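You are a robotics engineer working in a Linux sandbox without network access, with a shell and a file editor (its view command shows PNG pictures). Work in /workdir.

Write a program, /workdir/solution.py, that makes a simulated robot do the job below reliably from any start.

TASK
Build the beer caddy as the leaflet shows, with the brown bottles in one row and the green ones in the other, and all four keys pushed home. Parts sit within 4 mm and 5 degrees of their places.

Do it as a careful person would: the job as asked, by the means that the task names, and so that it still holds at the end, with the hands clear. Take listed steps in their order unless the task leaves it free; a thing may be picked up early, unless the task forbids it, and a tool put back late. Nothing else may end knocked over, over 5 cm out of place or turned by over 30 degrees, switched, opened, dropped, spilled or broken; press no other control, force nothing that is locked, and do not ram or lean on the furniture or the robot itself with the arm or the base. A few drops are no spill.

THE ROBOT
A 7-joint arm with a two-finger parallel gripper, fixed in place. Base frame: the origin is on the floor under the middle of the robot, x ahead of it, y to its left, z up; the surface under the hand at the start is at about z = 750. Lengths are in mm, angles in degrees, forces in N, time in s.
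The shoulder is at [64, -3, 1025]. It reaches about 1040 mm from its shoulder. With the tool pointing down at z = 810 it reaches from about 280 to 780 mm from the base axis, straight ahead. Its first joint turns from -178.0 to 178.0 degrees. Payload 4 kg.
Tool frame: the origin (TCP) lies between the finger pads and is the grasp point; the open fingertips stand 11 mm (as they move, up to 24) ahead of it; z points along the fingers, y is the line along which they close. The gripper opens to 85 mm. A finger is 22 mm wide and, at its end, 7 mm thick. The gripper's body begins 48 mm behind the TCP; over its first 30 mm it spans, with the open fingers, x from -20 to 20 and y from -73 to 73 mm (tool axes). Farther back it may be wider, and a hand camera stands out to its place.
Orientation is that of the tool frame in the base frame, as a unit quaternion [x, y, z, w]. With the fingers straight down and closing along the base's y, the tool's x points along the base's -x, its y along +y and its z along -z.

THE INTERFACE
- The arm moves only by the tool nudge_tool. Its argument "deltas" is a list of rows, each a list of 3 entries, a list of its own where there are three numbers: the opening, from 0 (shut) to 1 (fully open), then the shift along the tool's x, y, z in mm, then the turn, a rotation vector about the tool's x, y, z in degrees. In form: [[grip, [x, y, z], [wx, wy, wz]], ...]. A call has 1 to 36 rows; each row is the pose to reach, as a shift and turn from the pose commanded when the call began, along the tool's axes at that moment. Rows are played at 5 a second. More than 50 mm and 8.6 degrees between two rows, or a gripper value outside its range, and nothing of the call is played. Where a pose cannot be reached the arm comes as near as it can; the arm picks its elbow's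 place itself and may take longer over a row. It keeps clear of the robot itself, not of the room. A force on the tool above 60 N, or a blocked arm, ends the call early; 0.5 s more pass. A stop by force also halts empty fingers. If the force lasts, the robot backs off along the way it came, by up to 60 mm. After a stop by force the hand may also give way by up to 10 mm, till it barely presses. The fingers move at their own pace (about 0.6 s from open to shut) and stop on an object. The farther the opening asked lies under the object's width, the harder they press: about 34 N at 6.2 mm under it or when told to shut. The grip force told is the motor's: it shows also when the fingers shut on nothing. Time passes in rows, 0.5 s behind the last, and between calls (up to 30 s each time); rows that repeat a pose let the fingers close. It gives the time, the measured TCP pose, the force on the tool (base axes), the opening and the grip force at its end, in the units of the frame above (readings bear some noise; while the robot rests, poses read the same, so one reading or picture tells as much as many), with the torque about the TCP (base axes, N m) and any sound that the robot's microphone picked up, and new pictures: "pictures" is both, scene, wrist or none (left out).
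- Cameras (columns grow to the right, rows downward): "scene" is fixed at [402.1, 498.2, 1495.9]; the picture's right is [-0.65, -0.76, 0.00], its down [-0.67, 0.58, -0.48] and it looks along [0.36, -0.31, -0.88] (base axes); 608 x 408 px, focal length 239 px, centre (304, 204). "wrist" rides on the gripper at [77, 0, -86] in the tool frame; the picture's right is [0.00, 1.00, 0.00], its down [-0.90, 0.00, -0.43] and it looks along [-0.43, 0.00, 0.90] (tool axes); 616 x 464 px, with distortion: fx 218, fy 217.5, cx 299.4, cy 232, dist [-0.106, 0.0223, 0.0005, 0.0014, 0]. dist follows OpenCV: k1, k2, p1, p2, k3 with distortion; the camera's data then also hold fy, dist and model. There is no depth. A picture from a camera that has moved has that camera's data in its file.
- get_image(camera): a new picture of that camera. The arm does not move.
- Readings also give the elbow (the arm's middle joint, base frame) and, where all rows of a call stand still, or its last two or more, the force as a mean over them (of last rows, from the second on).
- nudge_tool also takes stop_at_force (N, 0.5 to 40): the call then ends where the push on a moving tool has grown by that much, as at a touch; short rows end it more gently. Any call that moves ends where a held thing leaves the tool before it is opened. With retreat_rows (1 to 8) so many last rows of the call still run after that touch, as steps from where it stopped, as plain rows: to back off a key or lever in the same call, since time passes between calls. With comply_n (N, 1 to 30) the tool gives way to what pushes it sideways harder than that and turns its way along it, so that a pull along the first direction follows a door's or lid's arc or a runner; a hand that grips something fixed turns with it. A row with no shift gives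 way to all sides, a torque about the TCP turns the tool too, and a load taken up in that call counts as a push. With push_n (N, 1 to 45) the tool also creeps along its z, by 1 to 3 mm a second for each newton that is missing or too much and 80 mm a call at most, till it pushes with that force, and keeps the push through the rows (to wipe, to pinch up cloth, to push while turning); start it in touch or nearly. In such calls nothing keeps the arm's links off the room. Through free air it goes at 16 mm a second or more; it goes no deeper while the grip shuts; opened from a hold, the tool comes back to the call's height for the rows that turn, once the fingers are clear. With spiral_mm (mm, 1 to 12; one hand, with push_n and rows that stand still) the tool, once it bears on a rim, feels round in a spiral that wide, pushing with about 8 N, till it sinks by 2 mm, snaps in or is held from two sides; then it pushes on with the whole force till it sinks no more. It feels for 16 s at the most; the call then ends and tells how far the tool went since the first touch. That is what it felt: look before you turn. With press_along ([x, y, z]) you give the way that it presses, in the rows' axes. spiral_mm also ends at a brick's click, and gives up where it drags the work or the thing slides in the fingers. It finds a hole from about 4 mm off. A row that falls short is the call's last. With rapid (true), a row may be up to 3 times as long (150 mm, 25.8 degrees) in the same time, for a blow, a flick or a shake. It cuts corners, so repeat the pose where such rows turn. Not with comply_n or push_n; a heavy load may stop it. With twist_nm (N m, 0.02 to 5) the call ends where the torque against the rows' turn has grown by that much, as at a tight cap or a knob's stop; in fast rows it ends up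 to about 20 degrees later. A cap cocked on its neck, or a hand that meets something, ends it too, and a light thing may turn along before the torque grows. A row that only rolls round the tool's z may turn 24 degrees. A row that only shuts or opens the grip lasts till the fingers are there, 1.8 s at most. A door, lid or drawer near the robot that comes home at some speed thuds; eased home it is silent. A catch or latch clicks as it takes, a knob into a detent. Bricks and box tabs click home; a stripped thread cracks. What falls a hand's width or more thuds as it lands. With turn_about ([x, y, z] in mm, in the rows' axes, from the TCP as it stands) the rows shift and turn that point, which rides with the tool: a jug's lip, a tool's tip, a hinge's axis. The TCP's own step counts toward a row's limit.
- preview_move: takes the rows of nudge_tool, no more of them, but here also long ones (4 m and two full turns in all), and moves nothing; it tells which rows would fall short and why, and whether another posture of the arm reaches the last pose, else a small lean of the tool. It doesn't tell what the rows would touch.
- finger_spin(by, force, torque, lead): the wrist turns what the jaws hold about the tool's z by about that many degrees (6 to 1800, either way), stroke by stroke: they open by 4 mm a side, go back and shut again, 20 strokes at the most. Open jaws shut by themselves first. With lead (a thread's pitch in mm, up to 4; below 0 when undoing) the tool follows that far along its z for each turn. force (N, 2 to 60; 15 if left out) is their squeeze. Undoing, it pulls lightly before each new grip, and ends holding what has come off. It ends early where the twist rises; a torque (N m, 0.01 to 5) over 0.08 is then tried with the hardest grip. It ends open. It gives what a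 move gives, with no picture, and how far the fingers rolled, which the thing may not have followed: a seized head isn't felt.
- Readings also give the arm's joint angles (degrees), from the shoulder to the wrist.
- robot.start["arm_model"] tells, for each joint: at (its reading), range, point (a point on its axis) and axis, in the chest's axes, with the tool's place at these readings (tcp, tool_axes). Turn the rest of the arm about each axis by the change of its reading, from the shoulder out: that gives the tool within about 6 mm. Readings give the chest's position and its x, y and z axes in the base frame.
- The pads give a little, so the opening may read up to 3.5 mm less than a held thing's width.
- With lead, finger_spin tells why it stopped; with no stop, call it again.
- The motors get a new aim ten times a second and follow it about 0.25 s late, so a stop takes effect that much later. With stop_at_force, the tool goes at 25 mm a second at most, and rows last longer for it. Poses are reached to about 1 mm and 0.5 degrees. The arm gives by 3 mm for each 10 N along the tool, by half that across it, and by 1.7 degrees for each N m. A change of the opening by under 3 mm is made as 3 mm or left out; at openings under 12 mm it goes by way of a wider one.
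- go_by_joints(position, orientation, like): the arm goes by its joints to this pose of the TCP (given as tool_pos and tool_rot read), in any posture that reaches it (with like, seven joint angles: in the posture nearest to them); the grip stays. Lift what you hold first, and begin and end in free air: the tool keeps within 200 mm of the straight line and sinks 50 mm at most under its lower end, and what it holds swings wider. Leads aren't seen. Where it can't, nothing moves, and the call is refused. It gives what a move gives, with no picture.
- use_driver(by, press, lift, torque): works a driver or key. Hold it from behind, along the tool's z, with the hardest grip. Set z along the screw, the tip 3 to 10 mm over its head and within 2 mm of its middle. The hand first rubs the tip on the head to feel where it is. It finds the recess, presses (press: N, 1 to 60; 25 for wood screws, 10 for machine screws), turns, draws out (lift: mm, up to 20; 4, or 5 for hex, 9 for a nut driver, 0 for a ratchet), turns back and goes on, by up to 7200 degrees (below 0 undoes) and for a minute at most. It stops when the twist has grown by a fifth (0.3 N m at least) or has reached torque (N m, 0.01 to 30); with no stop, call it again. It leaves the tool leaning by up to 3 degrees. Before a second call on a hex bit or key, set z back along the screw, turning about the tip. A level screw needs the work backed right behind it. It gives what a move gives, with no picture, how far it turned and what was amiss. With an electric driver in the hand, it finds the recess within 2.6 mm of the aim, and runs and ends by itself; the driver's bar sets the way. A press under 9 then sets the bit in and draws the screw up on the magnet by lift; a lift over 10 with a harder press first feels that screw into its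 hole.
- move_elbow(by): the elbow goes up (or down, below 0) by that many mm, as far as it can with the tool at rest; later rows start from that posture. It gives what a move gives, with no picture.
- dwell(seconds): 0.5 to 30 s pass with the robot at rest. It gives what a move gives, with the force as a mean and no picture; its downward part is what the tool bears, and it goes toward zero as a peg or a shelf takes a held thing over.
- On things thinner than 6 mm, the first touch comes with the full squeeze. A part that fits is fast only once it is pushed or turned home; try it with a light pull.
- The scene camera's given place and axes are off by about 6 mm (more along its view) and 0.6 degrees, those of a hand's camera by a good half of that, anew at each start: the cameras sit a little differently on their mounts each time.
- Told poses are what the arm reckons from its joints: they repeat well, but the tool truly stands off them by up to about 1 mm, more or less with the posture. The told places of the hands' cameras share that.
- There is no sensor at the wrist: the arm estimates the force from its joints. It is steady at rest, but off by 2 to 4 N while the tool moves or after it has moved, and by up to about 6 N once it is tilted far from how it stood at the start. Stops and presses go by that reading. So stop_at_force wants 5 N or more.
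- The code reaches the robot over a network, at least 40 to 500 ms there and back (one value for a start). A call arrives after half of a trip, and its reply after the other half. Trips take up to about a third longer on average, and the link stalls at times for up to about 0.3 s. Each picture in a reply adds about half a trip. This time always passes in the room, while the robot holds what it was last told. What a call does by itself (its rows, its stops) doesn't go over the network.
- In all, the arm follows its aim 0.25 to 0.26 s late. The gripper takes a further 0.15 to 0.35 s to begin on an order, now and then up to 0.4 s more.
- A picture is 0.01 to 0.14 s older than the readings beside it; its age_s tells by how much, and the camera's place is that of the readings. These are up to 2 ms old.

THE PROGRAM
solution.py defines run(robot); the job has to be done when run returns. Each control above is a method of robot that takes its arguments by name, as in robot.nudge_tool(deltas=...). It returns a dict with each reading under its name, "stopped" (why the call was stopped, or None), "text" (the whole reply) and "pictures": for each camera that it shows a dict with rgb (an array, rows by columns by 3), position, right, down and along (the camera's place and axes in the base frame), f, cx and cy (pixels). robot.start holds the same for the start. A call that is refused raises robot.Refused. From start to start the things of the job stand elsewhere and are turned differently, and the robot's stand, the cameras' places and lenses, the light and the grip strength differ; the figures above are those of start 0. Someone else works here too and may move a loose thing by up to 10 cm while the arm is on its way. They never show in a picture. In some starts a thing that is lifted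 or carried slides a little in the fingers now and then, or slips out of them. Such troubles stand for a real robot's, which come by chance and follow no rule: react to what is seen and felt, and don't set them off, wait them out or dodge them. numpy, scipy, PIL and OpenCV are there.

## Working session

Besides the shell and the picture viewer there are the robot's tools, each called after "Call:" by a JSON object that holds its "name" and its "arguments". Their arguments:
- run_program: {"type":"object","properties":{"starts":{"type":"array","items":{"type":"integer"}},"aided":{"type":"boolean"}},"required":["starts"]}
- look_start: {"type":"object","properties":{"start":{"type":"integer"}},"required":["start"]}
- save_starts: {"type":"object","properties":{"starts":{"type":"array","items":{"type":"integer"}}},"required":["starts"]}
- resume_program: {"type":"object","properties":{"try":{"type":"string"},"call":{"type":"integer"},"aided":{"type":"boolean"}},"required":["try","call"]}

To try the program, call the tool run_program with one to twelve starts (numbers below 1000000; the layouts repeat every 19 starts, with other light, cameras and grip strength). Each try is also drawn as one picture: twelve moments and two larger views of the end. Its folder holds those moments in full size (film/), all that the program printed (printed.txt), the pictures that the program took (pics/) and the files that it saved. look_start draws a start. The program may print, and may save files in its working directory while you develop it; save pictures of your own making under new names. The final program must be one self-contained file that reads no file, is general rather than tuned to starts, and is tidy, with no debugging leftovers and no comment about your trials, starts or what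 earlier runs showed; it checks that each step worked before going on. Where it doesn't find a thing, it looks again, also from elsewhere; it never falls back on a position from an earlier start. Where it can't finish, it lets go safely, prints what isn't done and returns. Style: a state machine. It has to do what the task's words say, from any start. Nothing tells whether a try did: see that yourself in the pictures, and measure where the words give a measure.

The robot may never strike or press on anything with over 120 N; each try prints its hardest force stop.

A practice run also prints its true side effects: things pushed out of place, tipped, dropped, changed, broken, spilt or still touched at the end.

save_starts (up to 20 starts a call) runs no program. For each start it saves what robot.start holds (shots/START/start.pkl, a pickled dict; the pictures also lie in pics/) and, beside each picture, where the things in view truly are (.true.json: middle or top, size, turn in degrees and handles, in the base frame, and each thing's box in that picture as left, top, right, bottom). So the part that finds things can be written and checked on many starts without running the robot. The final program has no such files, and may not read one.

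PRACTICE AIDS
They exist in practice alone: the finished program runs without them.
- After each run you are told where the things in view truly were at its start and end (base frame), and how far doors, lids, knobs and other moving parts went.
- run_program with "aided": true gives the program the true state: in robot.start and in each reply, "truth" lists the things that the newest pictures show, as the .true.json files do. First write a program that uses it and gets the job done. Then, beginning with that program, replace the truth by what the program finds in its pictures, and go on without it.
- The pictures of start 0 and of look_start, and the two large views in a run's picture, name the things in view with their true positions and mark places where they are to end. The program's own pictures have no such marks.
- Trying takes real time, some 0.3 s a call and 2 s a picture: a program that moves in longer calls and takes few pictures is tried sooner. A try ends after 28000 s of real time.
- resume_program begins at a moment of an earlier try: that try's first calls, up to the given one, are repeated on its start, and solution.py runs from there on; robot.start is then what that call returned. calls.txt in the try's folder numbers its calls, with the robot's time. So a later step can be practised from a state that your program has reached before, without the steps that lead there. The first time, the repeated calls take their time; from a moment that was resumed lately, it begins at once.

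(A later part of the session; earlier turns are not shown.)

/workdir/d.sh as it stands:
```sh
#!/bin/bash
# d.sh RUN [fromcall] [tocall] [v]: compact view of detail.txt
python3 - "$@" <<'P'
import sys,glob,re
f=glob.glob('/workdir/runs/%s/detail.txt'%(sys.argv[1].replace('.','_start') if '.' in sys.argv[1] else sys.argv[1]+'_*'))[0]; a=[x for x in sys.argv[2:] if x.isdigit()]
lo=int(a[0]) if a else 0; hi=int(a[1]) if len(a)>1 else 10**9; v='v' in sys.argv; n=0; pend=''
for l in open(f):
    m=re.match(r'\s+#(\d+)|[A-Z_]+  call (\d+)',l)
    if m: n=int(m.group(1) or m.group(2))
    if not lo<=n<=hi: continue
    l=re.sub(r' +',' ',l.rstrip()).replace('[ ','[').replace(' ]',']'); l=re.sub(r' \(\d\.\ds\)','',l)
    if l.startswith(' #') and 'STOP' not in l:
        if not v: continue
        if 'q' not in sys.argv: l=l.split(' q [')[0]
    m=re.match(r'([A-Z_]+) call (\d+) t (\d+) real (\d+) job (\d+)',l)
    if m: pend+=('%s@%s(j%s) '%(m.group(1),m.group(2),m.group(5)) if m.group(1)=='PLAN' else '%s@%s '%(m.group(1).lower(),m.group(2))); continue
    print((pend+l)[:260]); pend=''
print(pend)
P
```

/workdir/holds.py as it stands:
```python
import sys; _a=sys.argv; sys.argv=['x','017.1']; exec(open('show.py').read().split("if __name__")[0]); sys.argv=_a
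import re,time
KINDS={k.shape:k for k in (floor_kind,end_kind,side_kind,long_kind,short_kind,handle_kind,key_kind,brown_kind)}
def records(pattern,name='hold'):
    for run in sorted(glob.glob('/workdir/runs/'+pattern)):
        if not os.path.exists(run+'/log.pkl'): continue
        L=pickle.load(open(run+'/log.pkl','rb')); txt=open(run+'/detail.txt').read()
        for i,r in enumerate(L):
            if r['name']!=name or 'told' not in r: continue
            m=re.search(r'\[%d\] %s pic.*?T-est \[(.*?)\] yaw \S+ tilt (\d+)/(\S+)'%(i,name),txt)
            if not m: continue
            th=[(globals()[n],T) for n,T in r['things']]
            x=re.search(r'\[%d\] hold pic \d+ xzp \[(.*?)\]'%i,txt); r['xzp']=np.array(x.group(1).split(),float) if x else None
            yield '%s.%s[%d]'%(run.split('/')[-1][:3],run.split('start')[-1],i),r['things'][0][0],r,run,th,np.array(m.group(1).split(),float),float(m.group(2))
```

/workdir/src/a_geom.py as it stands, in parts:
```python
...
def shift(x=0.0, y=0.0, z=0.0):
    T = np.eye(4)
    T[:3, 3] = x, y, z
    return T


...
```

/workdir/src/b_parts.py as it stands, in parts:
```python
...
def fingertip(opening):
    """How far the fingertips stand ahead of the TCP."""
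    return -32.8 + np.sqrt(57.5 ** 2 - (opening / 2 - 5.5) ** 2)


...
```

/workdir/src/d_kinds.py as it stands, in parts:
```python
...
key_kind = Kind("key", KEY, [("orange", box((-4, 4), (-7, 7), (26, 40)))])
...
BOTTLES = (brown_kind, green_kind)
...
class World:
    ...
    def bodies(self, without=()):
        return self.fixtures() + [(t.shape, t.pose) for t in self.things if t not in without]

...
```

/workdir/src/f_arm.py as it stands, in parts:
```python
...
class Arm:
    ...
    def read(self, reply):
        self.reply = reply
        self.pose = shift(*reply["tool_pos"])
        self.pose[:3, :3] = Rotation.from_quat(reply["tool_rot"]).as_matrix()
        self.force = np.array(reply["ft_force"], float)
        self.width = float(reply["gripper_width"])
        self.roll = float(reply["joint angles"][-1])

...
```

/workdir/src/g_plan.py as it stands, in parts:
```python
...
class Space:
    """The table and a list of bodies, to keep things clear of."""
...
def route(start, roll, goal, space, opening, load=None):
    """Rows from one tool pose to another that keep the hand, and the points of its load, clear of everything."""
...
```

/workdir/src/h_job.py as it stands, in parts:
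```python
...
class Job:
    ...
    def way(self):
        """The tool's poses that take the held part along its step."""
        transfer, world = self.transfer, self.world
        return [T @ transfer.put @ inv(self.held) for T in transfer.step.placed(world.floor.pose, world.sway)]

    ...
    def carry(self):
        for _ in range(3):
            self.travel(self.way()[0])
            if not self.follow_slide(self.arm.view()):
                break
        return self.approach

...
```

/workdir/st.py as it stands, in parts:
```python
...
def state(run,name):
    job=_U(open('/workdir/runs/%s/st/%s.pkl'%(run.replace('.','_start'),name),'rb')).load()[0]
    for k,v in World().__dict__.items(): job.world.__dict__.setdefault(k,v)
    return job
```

```bash
cd /workdir && cat st.py && cat > /tmp/a.py <<'E'
exec(open('/workdir/st.py').read())
import re
for r in (19,21,24,25,27,32,33,34):
  txt=open(f'runs/025_start{r}/detail.txt').read()
  for f in sorted(glob.glob(f'runs/025_start{r}/st/*_carry.pkl'),key=lambda f:int(f.split('/')[-1].split('_')[0])):
    n=f.split('/')[-1][:-4]; job=state(f'025.{r}',n); job=job[0] if isinstance(job,tuple) else job
    th=job.transfer.thing
    if th.kind not in BOTTLES+(end_kind,side_kind): continue
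    arm=job.arm; rows=route(arm.aim,arm.roll,job.way()[0],Space(job.world.bodies([th])),int(round(arm.width)),carry(job.held,th.shape.surface))
    if rows is None: continue
    def sw(T): d=-T[2,:3]; return np.degrees(np.arctan2(d[0],d[2]))
    s=np.array([sw(T)-sw(arm.aim) for T in rows])
    m=re.search(r'CARRY  call %s .*?slide pic \d+ (still|SLID \[[^\]]*\])'%n.split('_')[0],txt,re.S)
    print(r,n,th.kind.name[:6],'g',th.kind.grasps.index(job.transfer.grasp),'swing %.0f..%.0f'%(s.min(),s.max()),'zmax %.0f'%max(T[2,3] for T in rows),m and m.group(1))
E
python3 /tmp/a.py
```

```text
# offline: exec(open('st.py').read()); job=state('017.0','441_plan')
exec(open('/workdir/holds.py').read())
os.makedirs('/tmp/w',exist_ok=True); os.chdir('/tmp/w'); exec(open('/workdir/dbg.py').read().split('class _Robot')[0]+'class _Robot: pass\n'); os.chdir('/workdir')
def state(run,name):
    job=_U(open('/workdir/runs/%s/st/%s.pkl'%(run.replace('.','_start'),name),'rb')).load()[0]
    for k,v in World().__dict__.items(): job.world.__dict__.setdefault(k,v)
    return job
19 51_carry end g 0 swing -24..0 zmax 1183 still
19 84_carry end g 0 swing -17..-0 zmax 1305 SLID [ 1.2  4.  -5.3]
19 232_carry side g 0 swing -0..0 zmax 1160 still
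19 255_carry side g 0 swing -6..1 zmax 1158 still
19 369_carry brown  g 0 swing -2..6 zmax 1352 still
19 395_carry brown  g 0 swing -12..3 zmax 1283 still
19 418_carry brown  g 2 swing -20..0 zmax 1351 SLID [ 1.9  1.9 -4.9]
19 447_carry green  g 0 swing -2..16 zmax 1246 still
19 473_carry green  g 2 swing -23..0 zmax 1308 SLID [  4.9   1.  -11.5]
19 498_carry green  g 3 swing -42..4 zmax 1240 SLID [  4.6   1.8 -17.8]
21 51_carry end g 16 swing -5..0 zmax 1260 SLID [-0.   4.1 -3.6]
21 80_carry end g 4 swing -9..6 zmax 1276 still
21 239_carry side g 0 swing -9..-0 zmax 1131 still
21 261_carry side g 0 swing -4..0 zmax 1125 still
21 362_carry brown  g 0 swing -12..-0 zmax 1256 still
21 385_carry brown  g 0 swing -0..0 zmax 1269 still
21 412_carry brown  g 8 swing -0..16 zmax 1116 SLID [ 2.  -1.6 -1.6]
21 457_carry brown  g 3 swing 0..90 zmax 1231 SLID [-1.8 -0.2  3.5]
21 463_carry brown  g 3 swing -0..-0 zmax 1173 still
21 466_carry brown  g 3 swing -90..0 zmax 1242 still
21 496_carry brown  g 7 swing -0..0 zmax 976 still
21 518_carry brown  g 2 swing 0..90 zmax 1281 SLID [  6.3   3.4 -20. ]
21 547_carry green  g 0 swing -16..0 zmax 1233 SLID [ 1.1 -1.1 -0.3]
21 577_carry green  g 0 swing -4..0 zmax 1282 still
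21 603_carry green  g 0 swing -31..6 zmax 1242 SLID [ 2.2 -0.6 -2.6]
24 50_carry end g 16 swing -15..9 zmax 1363 SLID [ 0.5  1.3 -1.8]
24 81_carry end g 2 swing -15..7 zmax 1312 still
24 158_carry side g 0 swing -5..-0 zmax 1140 still
24 180_carry side g 0 swing -7..-0 zmax 1134 still
24 264_carry brown  g 0 swing 0..0 zmax 1266 still
24 286_carry brown  g 0 swing -7..6 zmax 1314 still
24 313_carry brown  g 0 swing 0..3 zmax 1244 still
24 335_carry green  g 0 swing -15..0 zmax 1301 SLID [ 2.1 -1.1 -2.3]
24 365_carry green  g 0 swing 0..8 zmax 1270 still
24 392_carry green  g 0 swing -17..6 zmax 1256 still
25 50_carry end g 18 swing -2..16 zmax 1313 SLID [ 0.1  0.5 -1.4]
25 107_carry end g 3 swing -16..0 zmax 1251 still
25 190_carry side g 0 swing -5..0 zmax 1141 still
25 212_carry side g 0 swing -0..0 zmax 1157 still
25 298_carry brown  g 0 swing -0..7 zmax 1265 still
25 347_carry brown  g 0 swing -0..1 zmax 1250 still
25 370_carry brown  g 0 swing -11..-0 zmax 1281 still
25 395_carry brown  g 0 swing -0..-0 zmax 1176 still
25 419_carry green  g 0 swing -29..0 zmax 1238 SLID [  3.6   2.7 -15.8]
25 429_carry green  g 0 swing -0..5 zmax 1278 still
25 468_carry green  g 0 swing -42..2 zmax 1330 SLID [  5.2   2.9 -20.7]
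25 478_carry green  g 0 swing 0..17 zmax 1290 SLID [-0.5 -0.4  2.6]
25 519_carry green  g 0 swing -19..0 zmax 1247 still
25 549_carry green  g 0 swing -6..0 zmax 1258 SLID [ 5.2 13.3 -2.3]
25 574_carry green  g 0 swing -11..3 zmax 1258 still
27 51_carry end g 0 swing -24..2 zmax 1286 still
27 81_carry end g 2 swing -2..7 zmax 1183 still
27 184_carry side g 0 swing -5..-0 zmax 1139 still
27 206_carry side g 0 swing -11..0 zmax 1138 still
27 302_carry brown  g 0 swing -12..8 zmax 1289 still
27 328_carry brown  g 0 swing -21..0 zmax 1283 still
27 351_carry brown  g 0 swing -11..4 zmax 1256 still
27 375_carry green  g 0 swing -21..0 zmax 1264 still
27 403_carry green  g 0 swing -5..5 zmax 1260 still
27 430_carry green  g 0 swing -7..1 zmax 1253 still
32 50_carry end g 0 swing -16..0 zmax 1180 still
32 79_carry end g 0 swing -7..21 zmax 1323 still
32 188_carry side g 0 swing 0..0 zmax 1160 still
32 210_carry side g 0 swing -0..-0 zmax 1157 still
32 295_carry brown  g 0 swing -5..12 zmax 1328 still
32 322_carry brown  g 0 swing -13..2 zmax 1251 still
32 350_carry brown  g 0 swing -10..16 zmax 1234 still
32 379_carry green  g 0 swing -6..7 zmax 1246 still
32 402_carry green  g 0 swing -11..10 zmax 1253 still
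32 424_carry green  g 3 swing -0..3 zmax 1261 SLID [ 1.2 -1.6 -0.3]
33 50_carry end g 16 swing -2..7 zmax 1158 still
33 79_carry end g 2 swing -18..2 zmax 1366 SLID [ 0.3  0.6 -2.5]
33 190_carry side g 0 swing -0..2 zmax 1116 still
33 216_carry side g 0 swing -2..0 zmax 1175 still
33 309_carry brown  g 0 swing -13..0 zmax 1257 still
33 335_carry brown  g 0 swing -3..0 zmax 1255 still
33 362_carry brown  g 0 swing 0..18 zmax 1210 SLID [ 0.7 -1.4  1.4]
33 386_carry green  g 0 swing -1..0 zmax 1256 still
33 408_carry green  g 0 swing -43..5 zmax 1321 SLID [  6.5   4.2 -22.5]
33 417_carry green  g 0 swing 0..0 zmax 1196 still
33 450_carry green  g 2 swing -7..22 zmax 1266 SLID [-1.1 -0.2  0.9]
34 51_carry end g 0 swing -1..6 zmax 1240 still
34 81_carry end g 0 swing -21..3 zmax 1335 still
34 165_carry side g 0 swing -5..1 zmax 1118 still
34 187_carry side g 0 swing -15..-0 zmax 1162 still
34 271_carry brown  g 0 swing -21..4 zmax 1259 SLID [ 0.7  1.2 -4.1]
34 302_carry brown  g 0 swing -11..11 zmax 1274 still
34 330_carry brown  g 0 swing 0..2 zmax 1281 still
34 356_carry green  g 0 swing 0..8 zmax 1285 still
34 383_carry green  g 0 swing -7..1 zmax 1258 still
34 409_carry green  g 2 swing -13..-0 zmax 1286 still
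```

```bash
cd /workdir && ./d.sh 025.22 26 42 v | cut -c1-170; ./d.sh 025.22 119 128 v | cut -c1-170;  ./d.sh 025.22 174 250 v | grep -v "rows .* sf None .* w [2-9][0-9]\.[0-9]$" | cut -c1-200 | head -70
```

```text
PLAN@26(j0)  plan set down the key: key at [482.3 161.7 757.] tilt 90 g64 -> [676.8 -121.8 757.]
inspect@26  #27 rows 15 sf None p [481.5 132.8 865.7] F [-1.6 0.7 1.2] w 85.0
 #29 rows 21 sf None p [492.9 144.6 868.4] F [1.2 -1.6 -0.1] w 85.0
 [5] key pic 30 score 1.20 at [482.9 161.4 757.] z [-100. 0. 0.] T-est [0. 0.3 0.1] yaw -1.7 tilt 90/90.0
pick@30  #31 rows 17 sf None p [473.1 156.5 833.6] F [-1.3 -0.1 1.4] w 85.0
 [6] refit pic 32 key d [-0. 0. 0.] sh 0.84 n 76 T-est [0. 0.4 0.1] yaw -1.8 tilt 90/90.0
 #33 rows 2 sf None p [473.2 156.3 833.9] F [-1.3 0.1 1.4] w 33.5
 #34 rows 8 sf 10 p [473.5 156.2 783.8] F [-1.6 0.9 1.6] w 33.5
 #35 rows 1 sf None p [473.7 156.1 784.2] F [-1.6 0.7 2.] w 21.8
 #37 rows 7 sf 25 p [473.3 155.9 829.3] F [-1.1 0.1 0.5] w 21.8
carry@37  #38 rows 35 sf None p [681.1 -89.8 828.7] F [-1.2 0.7 -0.2] w 21.8
 [8] slide pic 39 still sh 0.39 n 63 T-est [0.6 -0.7 0.1] yaw 10.0 tilt 90/89.7
approach@39  #40 rows 6 sf 15 p [681.2 -89.9 803.1] F [-0.6 1. -1.2] w 0.0
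 #40 STOP stopped in row 5: the held thing left the tool; the commande [-0.6 1. -1.2]
TROUBLE the hand touched something
recover@40  #41 rows 1 sf None p [681. -89.9 802.9] F [-0.8 0.7 0.8] w 33.9
 #42 rows 8 sf 30 p [681.4 -89.5 829.2] F [-0.5 0.8 1.] w 33.9
survey@42 
 #119 rows 7 sf 25 p [561.6 -404.1 1057.1] F [-1.4 2.6 -1.6] w 12.1
carry@119  #120 rows 36 sf None p [568.2 190.9 1108.3] F [-1.1 1.7 -0.7] w 12.1
 #121 rows 3 sf None p [577.1 194.2 1067.] F [-1.8 1.3 -0.1] w 12.1
 UNEXPECTED caddy end [583.0, 193.0, 937.0] yaw -102.0 tilt 3 off 11
 [35] slide pic 122 SLID [-2.5 7.5 3.4] sh 0.96 n 171 T-est [0.9 -0.1 -1.4] yaw -0.2 tilt 3/3.4
 #123 rows 2 sf None p [579.8 194.2 1074.9] F [0.6 1. -2.3] w 12.1
 [36] slide pic 124 still sh 0.95 n 171 T-est [0.4 -0.1 -2.2] yaw 0.3 tilt 0/0.1
approach@124  #125 rows 9 sf 15 p [576.3 178. 1025.8] F [0.5 0.1 -0.5] w 12.1
align@125  UNEXPECTED wedge key [584.0, 188.0, 773.0] yaw 174.0 tilt 173 off 21
 [37] slide pic 126 still sh 0.85 n 171 T-est [1.8 2.1 -2.1] yaw 0.5 tilt 2/0.5
 [38] hold pic 126 xzp [-0.8 0.1 -0.3] cad [0.2 -0. 0.9 0.2 0.] sh 0.66 n 138 sup 0.87 T-est [0.3 1.4 -1.9] yaw 0.6 tilt 2/0.8 | T-est [0.4 -0.1 -0.9]
insert@126  #127 rows 3 sf 12.0 p [575.6 173.5 1025.1] F [0.5 1.6 -1.3] w 12.1
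 #128 rows 6 sf 16.0 p [575.7 173.9 1014.5] F [-2. 2.3 4.9] w 12.1
 touch beyond -0.7

PLAN@174(j3)  plan set down the key: key at [587. 207.8 780.] tilt 0 g2 -> [430. -550. 750.] (22.1s)
 [55] key pic 179 score 0.42 at [584.4 175.2 759.8] z [-3. 100. 7.] T-est [-0.8 11.3 12.6] yaw -2.5 tilt 180/86.0
 plan set down the key: key at [584.4 175.2 759.8] tilt 86 g199 -> [451.8 -552.7 761.] (16.8s)
 plan set down the key: key at [584.4 175.2 759.8] tilt 86 g199 -> [451.8 -552.7 761.] (17.9s)
 #181 rows elbow 38 p [584.9 193. 836.4]
 [56] refit pic 182 key d [0.1 0.4 -0.1 -0.1 0.7 -0.7] sh 0.65 n 41 T-est [0.4 -11.4 12.2] yaw -1.7 tilt 180/86.1
 #184 rows 8 sf 10 p [585.6 193.8 786.] F [-1.7 -0.3 -0.2] w 25.7
 #185 rows 1 sf None p [585.8 193.8 786.5] F [-1.6 -0.4 0.1] w 14.0
 #187 rows 7 sf 25 p [585.5 193.9 831.3] F [0.6 0.6 -0.3] w 14.0
carry@187  #188 rows 36 sf None p [504.5 -89.3 1114.2] F [-0.9 0.6 2.] w 14.0
 #189 rows 35 sf None p [411. -547.7 831.9] F [-1.3 1.2 2.1] w 14.0
 UNEXPECTED wedge key [419.0, -549.0, 816.0] yaw -97.0 tilt 180 off 15
approach@190  #191 rows 6 sf 15 p [412.1 -548.4 805.7] F [-1.2 0.8 1.3] w 14.0
align@191  UNEXPECTED wedge key [420.0, -549.0, 790.0] yaw -97.0 tilt 180 off 15
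 [58] hold pic 192 xzp [-0.2 -0.2 -0.1] cad [0. 0. 0. 0. 0.] sh 0.52 n 15 sup 0.67 T-est [-0.3 10.8 10.5] yaw -0.2 tilt 180/90.2 | T-est [1.3 -0.4 0.]
insert@192  #193 rows 5 sf 14 p [412.4 -548. 794.] F [-0.4 -0.4 1.1] w 14.0
 #194 rows 2 sf 12 p [412. -548.3 793.4] F [0.3 1. 2.1] w 14.0
 #195 rows 4 sf 16.0 p [412.2 -547.4 788.3] F [-2. 2.1 5.1] w 14.0
 touch beyond -0.7
 #196 rows 2 sf None p [412.3 -547.4 788.3] F [-0.5 0.8 1.2] w 14.0
 #198 rows 8 sf 15 p [412.2 -547.4 838.6] F [-0.6 1. 0.8] w 26.1
PLAN@198(j3)  plan set down the key: key at [430.4 -549.8 761.] tilt 90 g142 -> [505. -575. 750.] (29.8s)
 UNEXPECTED wedge key [419.0, -548.0, 772.0] yaw -97.0 tilt 180 off 16
 [59] key pic 203 score 0.44 at [418.5 -547.6 772.] z [0. 0. -100.] T-est [-0.4 0.5 0.] yaw -0.9 tilt 180/180.0
 plan set down the key: key at [418.5 -547.6 772.] tilt 180 g104 -> [445.9 -434.8 757.]
 #206 rows elbow 144 p [426.7 -475.9 805.7]
 [60] refit pic 207 key d [0.1 -0.2 -1.6] sh 0.80 n 74 T-est [0.1 -0.3 0.] yaw 0.7 tilt 180/180.0
 #209 rows 8 sf 10 p [422.2 -518.4 780.3] F [-1.6 2.6 -0.9] w 33.9
 #210 rows 1 sf None p [422.3 -518.3 780.4] F [-1.6 2.5 -0.8] w 10.1
TROUBLE the fingers missed the key
 #212 rows 12 sf 30 p [428.4 -476.2 805.3] F [-0.5 1.8 -0.2] w 33.5
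 [61] key pic 228 score 0.81 at [659.2 -107.3 757.] z [-100. 0. 0.]
 [62] key pic 228 score 0.79 at [658. 200.9 769.] z [0. 100. 0.]
 [63] key pic 228 score 0.38 at [413.9 -562.2 757.] z [-100. 0. 0.]
 [64] stock pic 228 ['handl 578,280 t0', 'short 503,-177 t0', 'short 663,-193 t0', 'long 579,-229 t0', 'side 574,-272 t0', 'side 570,-316 t0', 'brown 603,338 t0', 'brown 476,352 t0', 'brown 703,352 t0
PLAN@228(j3)  plan set down the key: key at [413.9 -562.2 757.] tilt 90 g16 -> [505. -575. 750.] (27.6s)
 [65] key pic 233 score 0.37 at [417.8 -547.9 772.] z [0. 0. -100.]
 plan set down the key: key at [417.8 -547.9 772.] tilt 180 g104 -> [445.9 -434.8 757.]
 #235 rows elbow 152 p [420.7 -475.1 805.6]
 [66] refit pic 236 key d [-0.1 -0.3 -4.] sh 0.81 n 86
 #238 rows 8 sf 10 p [420.3 -519.4 780.1] F [-1.3 3.4 1.1] w 33.5
 #239 rows 1 sf None p [420.4 -519.2 780.2] F [-1.5 3.4 1.2] w 0.0
TROUBLE the fingers missed the key
 #241 rows 12 sf 30 p [425.2 -475.7 805.1] F [-0.5 2.1 -0.2] w 33.9
 #242 STOP {'out of reach, approached as far as the arm can': 'row 30 (row 30: joint 6, 7 at its end (1 is at the shoulder); short by 3.0 mm and 6.0 degrees)'} [-0.5 0.5 1.5]
TROUBLE the arm was stopped on its way
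recover@242  #243 rows 5 sf 30 p [429.4 -310.6 1130.5] F [0.7 0.4 0.] w 33.9
 #243 STOP {'out of reach, approached as far as the arm can': 'row 3 (row 3: joint 6, 7 at its end (1 is at the shoulder); short by 5.0 mm and 0.0 degrees)'} [0.7 0.4 0.]
 #244 STOP {'out of reach, approached as far as the arm can': 'row 1 (row 1: joint 6, 7 at its end (1 is at the shoulder); short by 3.0 mm and 7.0 degrees)'} [0.1 2.1 1.6]
TROUBLE the arm was stopped on its way
recover@244  #245 rows 5 sf 30 p [428.8 -308.3 1134.6] F [-0.3 1. 0.1] w 33.9
 #245 STOP {'out of reach, approached as far as the arm can': 'row 3 (row 3: joint 6, 7 at its end (1 is at the shoulder); short by 5.0 mm and 0.0 degrees)'} [-0.3 1. 0.1]
 #246 STOP {'out of reach, approached as far as the arm can': 'row 1 (row 1: joint 6, 7 at its end (1 is at the shoulder); short by 3.0 mm and 7.0 degrees)'} [-1.1 0.3 0.2]
TROUBLE the arm was stopped on its way
recover@246  #247 rows 5 sf 30 p [428.4 -306.1 1139.] F [-0.1 2. -0.1] w 33.9
 #247 STOP {'out of reach, approached as far as the arm can': 'row 3 (row 3: joint 6, 7 at its end (1 is at the shoulder); short by 5.0 mm and 0.0 degrees)'} [-0.1 2. -0.1]
 #248 STOP {'out of reach, approached as far as the arm can': 'row 1 (row 1: joint 6, 7 at its end (1 is at the shoulder); short by 3.0 mm and 7.0 degrees)'} [-0.9 0.5 -0.5]
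TROUBLE the arm was stopped on its way
recover@248  #249 rows 5 sf 30 p [427.9 -303.9 1143.2] F [-0.2 2.1 0.4] w 33.9
 #249 STOP {'out of reach, approached as far as the arm can': 'row 3 (row 3: joint 6, 7 at its end (1 is at the shoulder); short by 5.0 mm and 0.0 degrees)'} [-0.2 2.1 0.4]
 #250 STOP {'out of reach, approached as far as the arm can': 'row 1 (row 1: joint 6, 7 at its end (1 is at the shoulder); short by 3.0 mm and 7.0 degrees)'} [-0.3 1.5 -0.1]
TROUBLE the arm was stopped on its way
recover@250 
```

```bash
cd /workdir && ./d.sh 025.22 198 244 v q | grep "rows" | sed 's/F \[[^]]*\]//' | cut -c1-120 | sed -n '1,8p;22,40p'; grep -ah "out of reach" runs/025*/detail.txt runs/019*/detail.txt | wc -l; for f in runs/025*; do grep -a -m1 -B1 "out of reach" $f/detail.txt | cut -c1-170; done; grep -ah "rows elbow" runs/025*/detail.txt | wc -l
```

```text
 #198 rows 8 sf 15 p [412.2 -547.4 838.6]  w 26.1 q [-43 61 38 52 -34 76 -113]
inspect@198  #199 rows 3 sf None p [459.2 -550.6 869.3]  w 26.1 q [-44 64 37 38 -33 85 -114]
 #201 rows 36 sf None p [393.5 -451.8 1097.8]  w 26.1 q [-51 32 5 54 -3 89 87]
 #202 rows 11 sf None p [446.8 -539.6 871.7]  w 26.1 q [-39 65 16 36 10 86 76]
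pick@203  #204 rows 36 sf None p [426.6 -475.5 936.9]  w 26.1 q [14 62 73 107 -14 12 -57]
 #205 rows 5 sf None p [425.8 -475.6 805.1]  w 26.1 q [10 77 64 108 -22 3 -64]
 #206 rows elbow 144 p [426.7 -475.9 805.7] q [-6 61 34 107 91 29 -163]
 #208 rows 2 sf None p [428.1 -476.1 804.8]  w 33.9 q [-6 61 33 105 86 30 -159]
 #231 rows 36 sf None p [394.8 -554.8 934.6]  w 33.5 q [-61 52 15 48 -28 83 -67]
 #232 rows 3 sf None p [396. -572.4 867.4]  w 33.5 q [-67 62 12 42 -35 85 -71]
pick@233  #234 rows 28 sf None p [421.1 -474.4 804.8]  w 33.5 q [10 77 65 112 28 -5 -113]
 #235 rows elbow 152 p [420.7 -475.1 805.6] q [-6 60 34 111 -74 -29 4]
 #237 rows 2 sf None p [425.8 -475.9 804.6]  w 33.5 q [-6 61 34 107 -89 -29 17]
 #238 rows 8 sf 10 p [420.3 -519.4 780.1]  w 33.5 q [-11 65 35 103 -83 -26 12]
 #239 rows 1 sf None p [420.4 -519.2 780.2]  w 0.0 q [-11 65 35 103 -83 -26 12]
recover@239  #240 rows 1 sf None p [420.4 -519.1 780.1]  w 33.9 q [-11 65 35 103 -83 -26 12]
 #241 rows 12 sf 30 p [425.2 -475.7 805.1]  w 33.9 q [-6 61 34 107 -88 -28 16]
survey@241  #242 rows 36 sf None p [428.8 -311.8 1125.]  w 33.9 q [-76 60 -120 68 -112 -117 175]
recover@242  #243 rows 5 sf 30 p [429.4 -310.6 1130.5]  w 33.9 q [-75 59 -120 68 -112 -118 176]
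survey@243  #244 rows 8 sf None p [428.4 -309.4 1130.1]  w 33.9 q [-76 59 -120 68 -112 -117 175]
53
   #555 rows 31 sf 15 p [ 507.3   37.6 1010.6] F [ 4.9  1.5 -1.1] w 37.6 q [  46   67  119   89  -65  117 -173]
   #555 STOP  {'out of reach, approached as far as the arm can': 'row 18 (row 18: joint 6, 7 at its end (1 is at the shoulder); short by 8.0 mm and 9.0 degrees)'} [ 4.9  
   #242 rows 36 sf None p [ 428.8 -311.8 1125. ] F [-0.5  0.5  1.5] w 33.9 q [ -76   60 -120   68 -112 -117  175]
   #242 STOP  {'out of reach, approached as far as the arm can': 'row 30 (row 30: joint 6, 7 at its end (1 is at the shoulder); short by 3.0 mm and 6.0 degrees)'} [-0.5  
   #423 rows 5 sf 30 p [ 479.9   44.9 1220.4] F [ 1.1  0.7 -5.7] w 25.6 q [  22   23   20   46    3  118 -124]
   #423 STOP  {'out of reach, approached as far as the arm can': 'row 4 (row 4: joint 6 at its end (1 is at the shoulder); short by 4.0 mm and 1.0 degrees)'} [ 1.1  0.7 -
22
```

```bash
cd /workdir && ./d.sh 025.27 479 492 v | cut -c1-170;  ./d.sh 025.27 557 600 v | grep -v "rows .* sf None .* w [2-9][0-9]\.[0-9]$" | cut -c1-170 | head -24; python3 -c "
exec(open('dev.py').read())
for i in (49,64,104,128,126,132,138,142,149,167,199):
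    g=key_kind.grasps[i]; T=g.hold@shift(z=fingertip(g.width)); print(i,'tip',T[:3,3],'z',T[:3,2],'w',g.width,'open',g.opening,'cost',g.cost,g.rough)
print(len(key_kind.grasps))"; ./d.sh 025.31 0 28 | cut -c1-300
```

```text
PLAN@479(j17)  plan set down the key: key at [597.9 130.4 762.1] tilt 95 g49 -> [330. 525. 750.] (11.6s)
inspect@479  #480 rows 16 sf None p [581.9 155.7 870.4] F [0.7 0.1 -0.3] w 38.0
 #482 rows 36 sf None p [589.5 146.7 873.9] F [0.8 1.8 1.6] w 38.0
 #483 rows 1 sf None p [589.5 147.1 873.7] F [1.2 1.4 0.7] w 38.0
 [137] key pic 484 score 0.81 at [598.5 129.6 766.5] z [-91. 19. -37.] T-est [4.9 1.2 0.7] yaw 42.3 tilt 96/111.7
 plan set down the key: key at [598.5 129.6 766.5] tilt 111 g101 -> [311.4 536.7 757.]
pick@484  #485 rows 20 sf None p [621.6 108.1 837.6] F [-0.4 0.9 -1.3] w 38.0
 UNEXPECTED wedge key [598.0, 132.0, 762.0] yaw -90.0 tilt 96 off 5
 [138] refit pic 486 key d [0.4 -0.6 -0.1 1.1 -1.3 0.4] sh 0.72 n 57 T-est [5.2 1.6 0.1] yaw -44.3 tilt 96/110.7
 #487 rows 2 sf None p [620.2 106.5 837.5] F [0.9 2.5 -1.7] w 28.7
 #488 rows 8 sf 10 p [617.8 117.9 788.3] F [1. -1. 0.1] w 28.7
 #489 rows 1 sf None p [617.9 117.8 788.6] F [0.8 1.9 -0.3] w 0.0
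TROUBLE the fingers missed the key
recover@489  #490 rows 1 sf None p [617.7 117.8 788.3] F [1.6 2.5 0.4] w 28.7
 #491 rows 12 sf 30 p [620.3 106.4 837.3] F [-0.2 2.9 -1.8] w 28.7
survey@491  #492 rows 23 sf None p [470.1 -150. 1130.4] F [2.7 2.4 -0.7] w 28.7
 UNEXPECTED wedge key [595.0, 124.0, 757.0] yaw -9.0 tilt 90 off 11

PLAN@557(j18)  plan set down the key: key at [595.8 123. 757.] tilt 90 g49 -> [330. 525. 750.]
 [156] key pic 561 score 1.18 at [595.7 122.7 757.] z [-100. 0. 0.] T-est [-0. 1.2 -1.] yaw 0.7 tilt 90/90.0
 [157] refit pic 563 key d [0.3 0.5 0.2] sh 0.87 n 68 T-est [-0. 0.6 -1.1] yaw 0.4 tilt 90/90.0
 #565 rows 8 sf 10 p [622.6 119.3 786.3] F [2.2 1.8 2.7] w 33.6
 #566 rows 1 sf None p [622.2 118.8 786.6] F [2.2 1.7 1.2] w 0.0
TROUBLE the fingers missed the key
 #568 rows 12 sf 30 p [639.1 115.9 833.8] F [0.8 2.3 -2.1] w 33.9
 #570 rows elbow 55 p [469.6 -149.3 1129.3]
 [158] key pic 585 score 1.09 at [595. 122.7 757.] z [-100. 0. 0.] T-est [-0. 1.3 -0.2] yaw 0.2 tilt 90/90.0
 [159] stock pic 585 ['key 595,122 t90']
PLAN@585(j18)  plan set down the key: key at [595. 122.7 757.] tilt 90 g45 -> [330. 525. 750.]
 [160] key pic 589 score 1.15 at [595.1 122.6 757.] z [-100. 0. 0.] T-est [-0. 1.4 -0.3] yaw 0.9 tilt 90/90.0
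 [161] refit pic 591 key d [0.1 0.4 0.5] sh 0.87 n 68 T-est [-0. 1. -0.3] yaw 0.4 tilt 90/90.0
 #593 rows 8 sf 10 p [614.1 121.2 787.] F [3. 2.5 -1.5] w 28.7
 #596 rows 7 sf 25 p [614.7 120.6 831.8] F [0.6 2.1 -1.6] w 22.0
 [163] slide pic 598 still sh 0.83 n 50 T-est [-1.4 0.2 -0.5] yaw 0.0 tilt 0/0.1
approach@598  #599 rows 6 sf 15 p [355.4 509.1 809.] F [1. 2.7 -0.9] w 22.0
align@599  [164] slide pic 600 still sh 0.89 n 50 T-est [-1.2 0.3 0.1] yaw 0.1 tilt 0/0.1
 [165] hold pic 600 xzp [-1.8 -0.4 -0.1] cad [0. 0. 0. 0. 0.] sh 0.90 n 45 sup 0.67 T-est [-2.2 0.5 1.6] yaw 0.1 tilt 0/0.0 | T-est [1.1 1. 0.]
insert@600 
49 tip [ 6.26  0.   40.  ] z [-0.94  0.   -0.34] w 22 open 34 cost 4.0875 True
64 tip [ 2.5  0.  33. ] z [-1.  0.  0.] w 22 open 34 cost 3.1875 True
104 tip [ 8.  0. 26.] z [-0.87  0.    0.5 ] w 22 open 34 cost 3.8875 True
128 tip [ 0.  0. 26.] z [-0. -0. -1.] w 14 open 26 cost 0.0 False
126 tip [ 0.   2.5 24.5] z [-0. -0. -1.] w 14 open 26 cost 0.6 False
132 tip [-0.   -1.81 26.24] z [-0.   -0.26 -0.97] w 14 open 26 cost 0.0 False
138 tip [ 0.    0.83 30.33] z [-0.   -0.53 -0.85] w 14 open 26 cost 0.6 False
142 tip [-0.   -0.07 31.57] z [-0.   -0.64 -0.77] w 14 open 26 cost 0.6 False
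149 tip [-0.   -3.   34.03] z [-0.   -0.87 -0.5 ] w 14 open 26 cost 0.8 False
167 tip [ 0.    5.26 33.  ] z [-0.   -0.94 -0.34] w 14 open 26 cost 3.7625 True
199 tip [ 0.   1.5 40. ] z [-0. -1. -0.] w 14 open 26 cost 4.4625 True
252
rise@1 survey@2  mount [2.94, -0.89, 7.63, 0.15, -0.32, 0.11] (array([574.2, -35.4]), np.float64(1.22), 'T-est [0.8 -0.6 0.] yaw -0.2 tilt 0/0.0')
 [0] key pic 19 score 0.94 at [415.9 114.5 757.] z [-100. 0. 0.] T-est [0. 1.2 0.3] yaw -37.8 tilt 90/90.0
 [1] key pic 19 score 0.92 at [504.2 172.9 780.] z [0. 0. 100.] T-est [0.5 -0.6 0.] yaw 0.2 tilt 0/0.0
 [2] key pic 19 score 0.80 at [603.1 179.7 780.] z [0. 0. 100.] T-est [-1. -0.4 0.] yaw -1.7 tilt 0/0.0
 [3] stock pic 19 ['handl 511,226 t0', 'short 434,-258 t0', 'short 594,-258 t0', 'long 515,-302 t0', 'side 515,-346 t0', 'side 515,-390 t0', 'end 515,-434 t0', 'end 515,-478 t0', 'brown 516,294 t0', 'brown 632,280 t0', 'brown 396,299 t0', 'green 506,386 t0', '
calibrate@19  mount [1.42, -1.75, 7.34, 0.06, -0.16, 0.19] (array([574.2, -35.5]), np.float64(1.19), 'T-est [0.8 -0.5 0.] yaw -0.2 tilt 0/0.0')
 site (array([520. , -44.9]), 90)
PLAN@27(j0)  plan set down the floor: floor at [574.2 -35.5 763.] tilt 0 g0 -> [520. -44.9 750.]
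inspect@27 pick@27  UNEXPECTED caddy end [515.0, -487.0, 892.0] yaw -90.0 tilt 0 off 8
 UNEXPECTED caddy side [515.0, -399.0, 798.0] yaw 0.0 tilt 0 off 8
 UNEXPECTED short divider [435.0, -267.0, 788.0] yaw -90.0 tilt 0 off 8
 UNEXPECTED caddy end [515.0, -443.0, 892.0] yaw -90.0 tilt 0 off 8
 UNEXPECTED caddy side [515.0, -355.0, 798.0] yaw 0.0 tilt 0 off 8
 UNEXPECTED short divider [595.0, -267.0, 788.0] yaw -90.0 tilt 0 off 9
 UNEXPECTED long divider [515.0, -311.0, 790.0] yaw 0.0 tilt 0 off 8
 UNEXPECTED wedge key [747.0, 141.0, 772.0] yaw 140.0 tilt 0 off 149
 [4] refit pic 29 floor d [-0.3 0.4 -0.] sh 0.98 n 420 T-est [1.1 -0.9 0.] yaw -0.2 tilt 0/0.0
```

```bash
cd /workdir && cat show.py | head -40; cat holds.py; python3 show.py 025.27 137:0 137:1 s=6 c=4 pad=25 both
```

```text
exec(open('/workdir/dev.py').read())
# show.py RUN idx[:view] ... [s=scale] [c=cols] [raw] [full]
run=glob.glob('/workdir/runs/%s'%(sys.argv[1].replace('.','_start') if '.' in sys.argv[1] else sys.argv[1]+'_*'))[0]; L=pickle.load(open(run+'/log.pkl','rb')); opt=dict(a.split('=') for a in sys.argv[2:] if '=' in a); ims=[]
_PICS={}
def logview(r,j,run=run):
    n,tool,op=r['views'][j]; cam=Camera(); cam.mount,cam.gains=r['mount'],r['gains']
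    if run not in _PICS: _PICS[run]=[(f[:-5],np.array(json.load(open(f))['position'])) for f in sorted(glob.glob(run+'/pics/*_wrist.json'))]
    eye=carry(tool,NOMINAL[:3,3]); f=min(_PICS[run],key=lambda p:norm(p[1]-(r['told'][j] if 'told' in r else eye)))[0]
    v=loadview(f,cam,op); v.tool=tool; v.file=f; return v
if __name__=='__main__':
  for a in [a for a in sys.argv[2:] if a[0].isdigit()]:
    r=L[int(a.split(':')[0])]; th=[(globals()[n],T) for n,T in r['things'] if n not in('PEDESTAL','LEAFLET')]
    for j in ([int(a.split(':')[1])] if ':' in a else range(len(r['views']))):
        v=logview(r,j); crop=(0,0,616,464)
        if 'full' not in sys.argv:
            P=v.pixels(carry(th[0][1],th[0][0].corners)); pad=int(opt.get('pad',25)); lo=np.clip(P.min(0)-pad,0,(600,450)); hi=np.clip(P.max(0)+pad,16,(616,464)); crop=(*lo,*hi)
        if 'crop' in opt: crop=eval(opt['crop'])
        if 'raw' in sys.argv or 'both' in sys.argv: ims.append(overlay(v,[],s=int(opt.get('s',2)),crop=crop))
        if 'raw' not in sys.argv: ims.append(overlay(v,th,s=int(opt.get('s',2)),crop=crop))
  tile(ims,int(opt.get('c',3)))
import sys; _a=sys.argv; sys.argv=['x','017.1']; exec(open('show.py').read().split("if __name__")[0]); sys.argv=_a
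import re,time
KINDS={k.shape:k for k in (floor_kind,end_kind,side_kind,long_kind,short_kind,handle_kind,key_kind,brown_kind)}
def records(pattern,name='hold'):
    for run in sorted(glob.glob('/workdir/runs/'+pattern)):
        if not os.path.exists(run+'/log.pkl'): continue
        L=pickle.load(open(run+'/log.pkl','rb')); txt=open(run+'/detail.txt').read()
        for i,r in enumerate(L):
            if r['name']!=name or 'told' not in r: continue
            m=re.search(r'\[%d\] %s pic.*?T-est \[(.*?)\] yaw \S+ tilt (\d+)/(\S+)'%(i,name),txt)
            if not m: continue
            th=[(globals()[n],T) for n,T in r['things']]
            x=re.search(r'\[%d\] hold pic \d+ xzp \[(.*?)\]'%i,txt); r['xzp']=np.array(x.group(1).split(),float) if x else None
            yield '%s.%s[%d]'%(run.split('/')[-1][:3],run.split('start')[-1],i),r['things'][0][0],r,run,th,np.array(m.group(1).split(),float),float(m.group(2))
```

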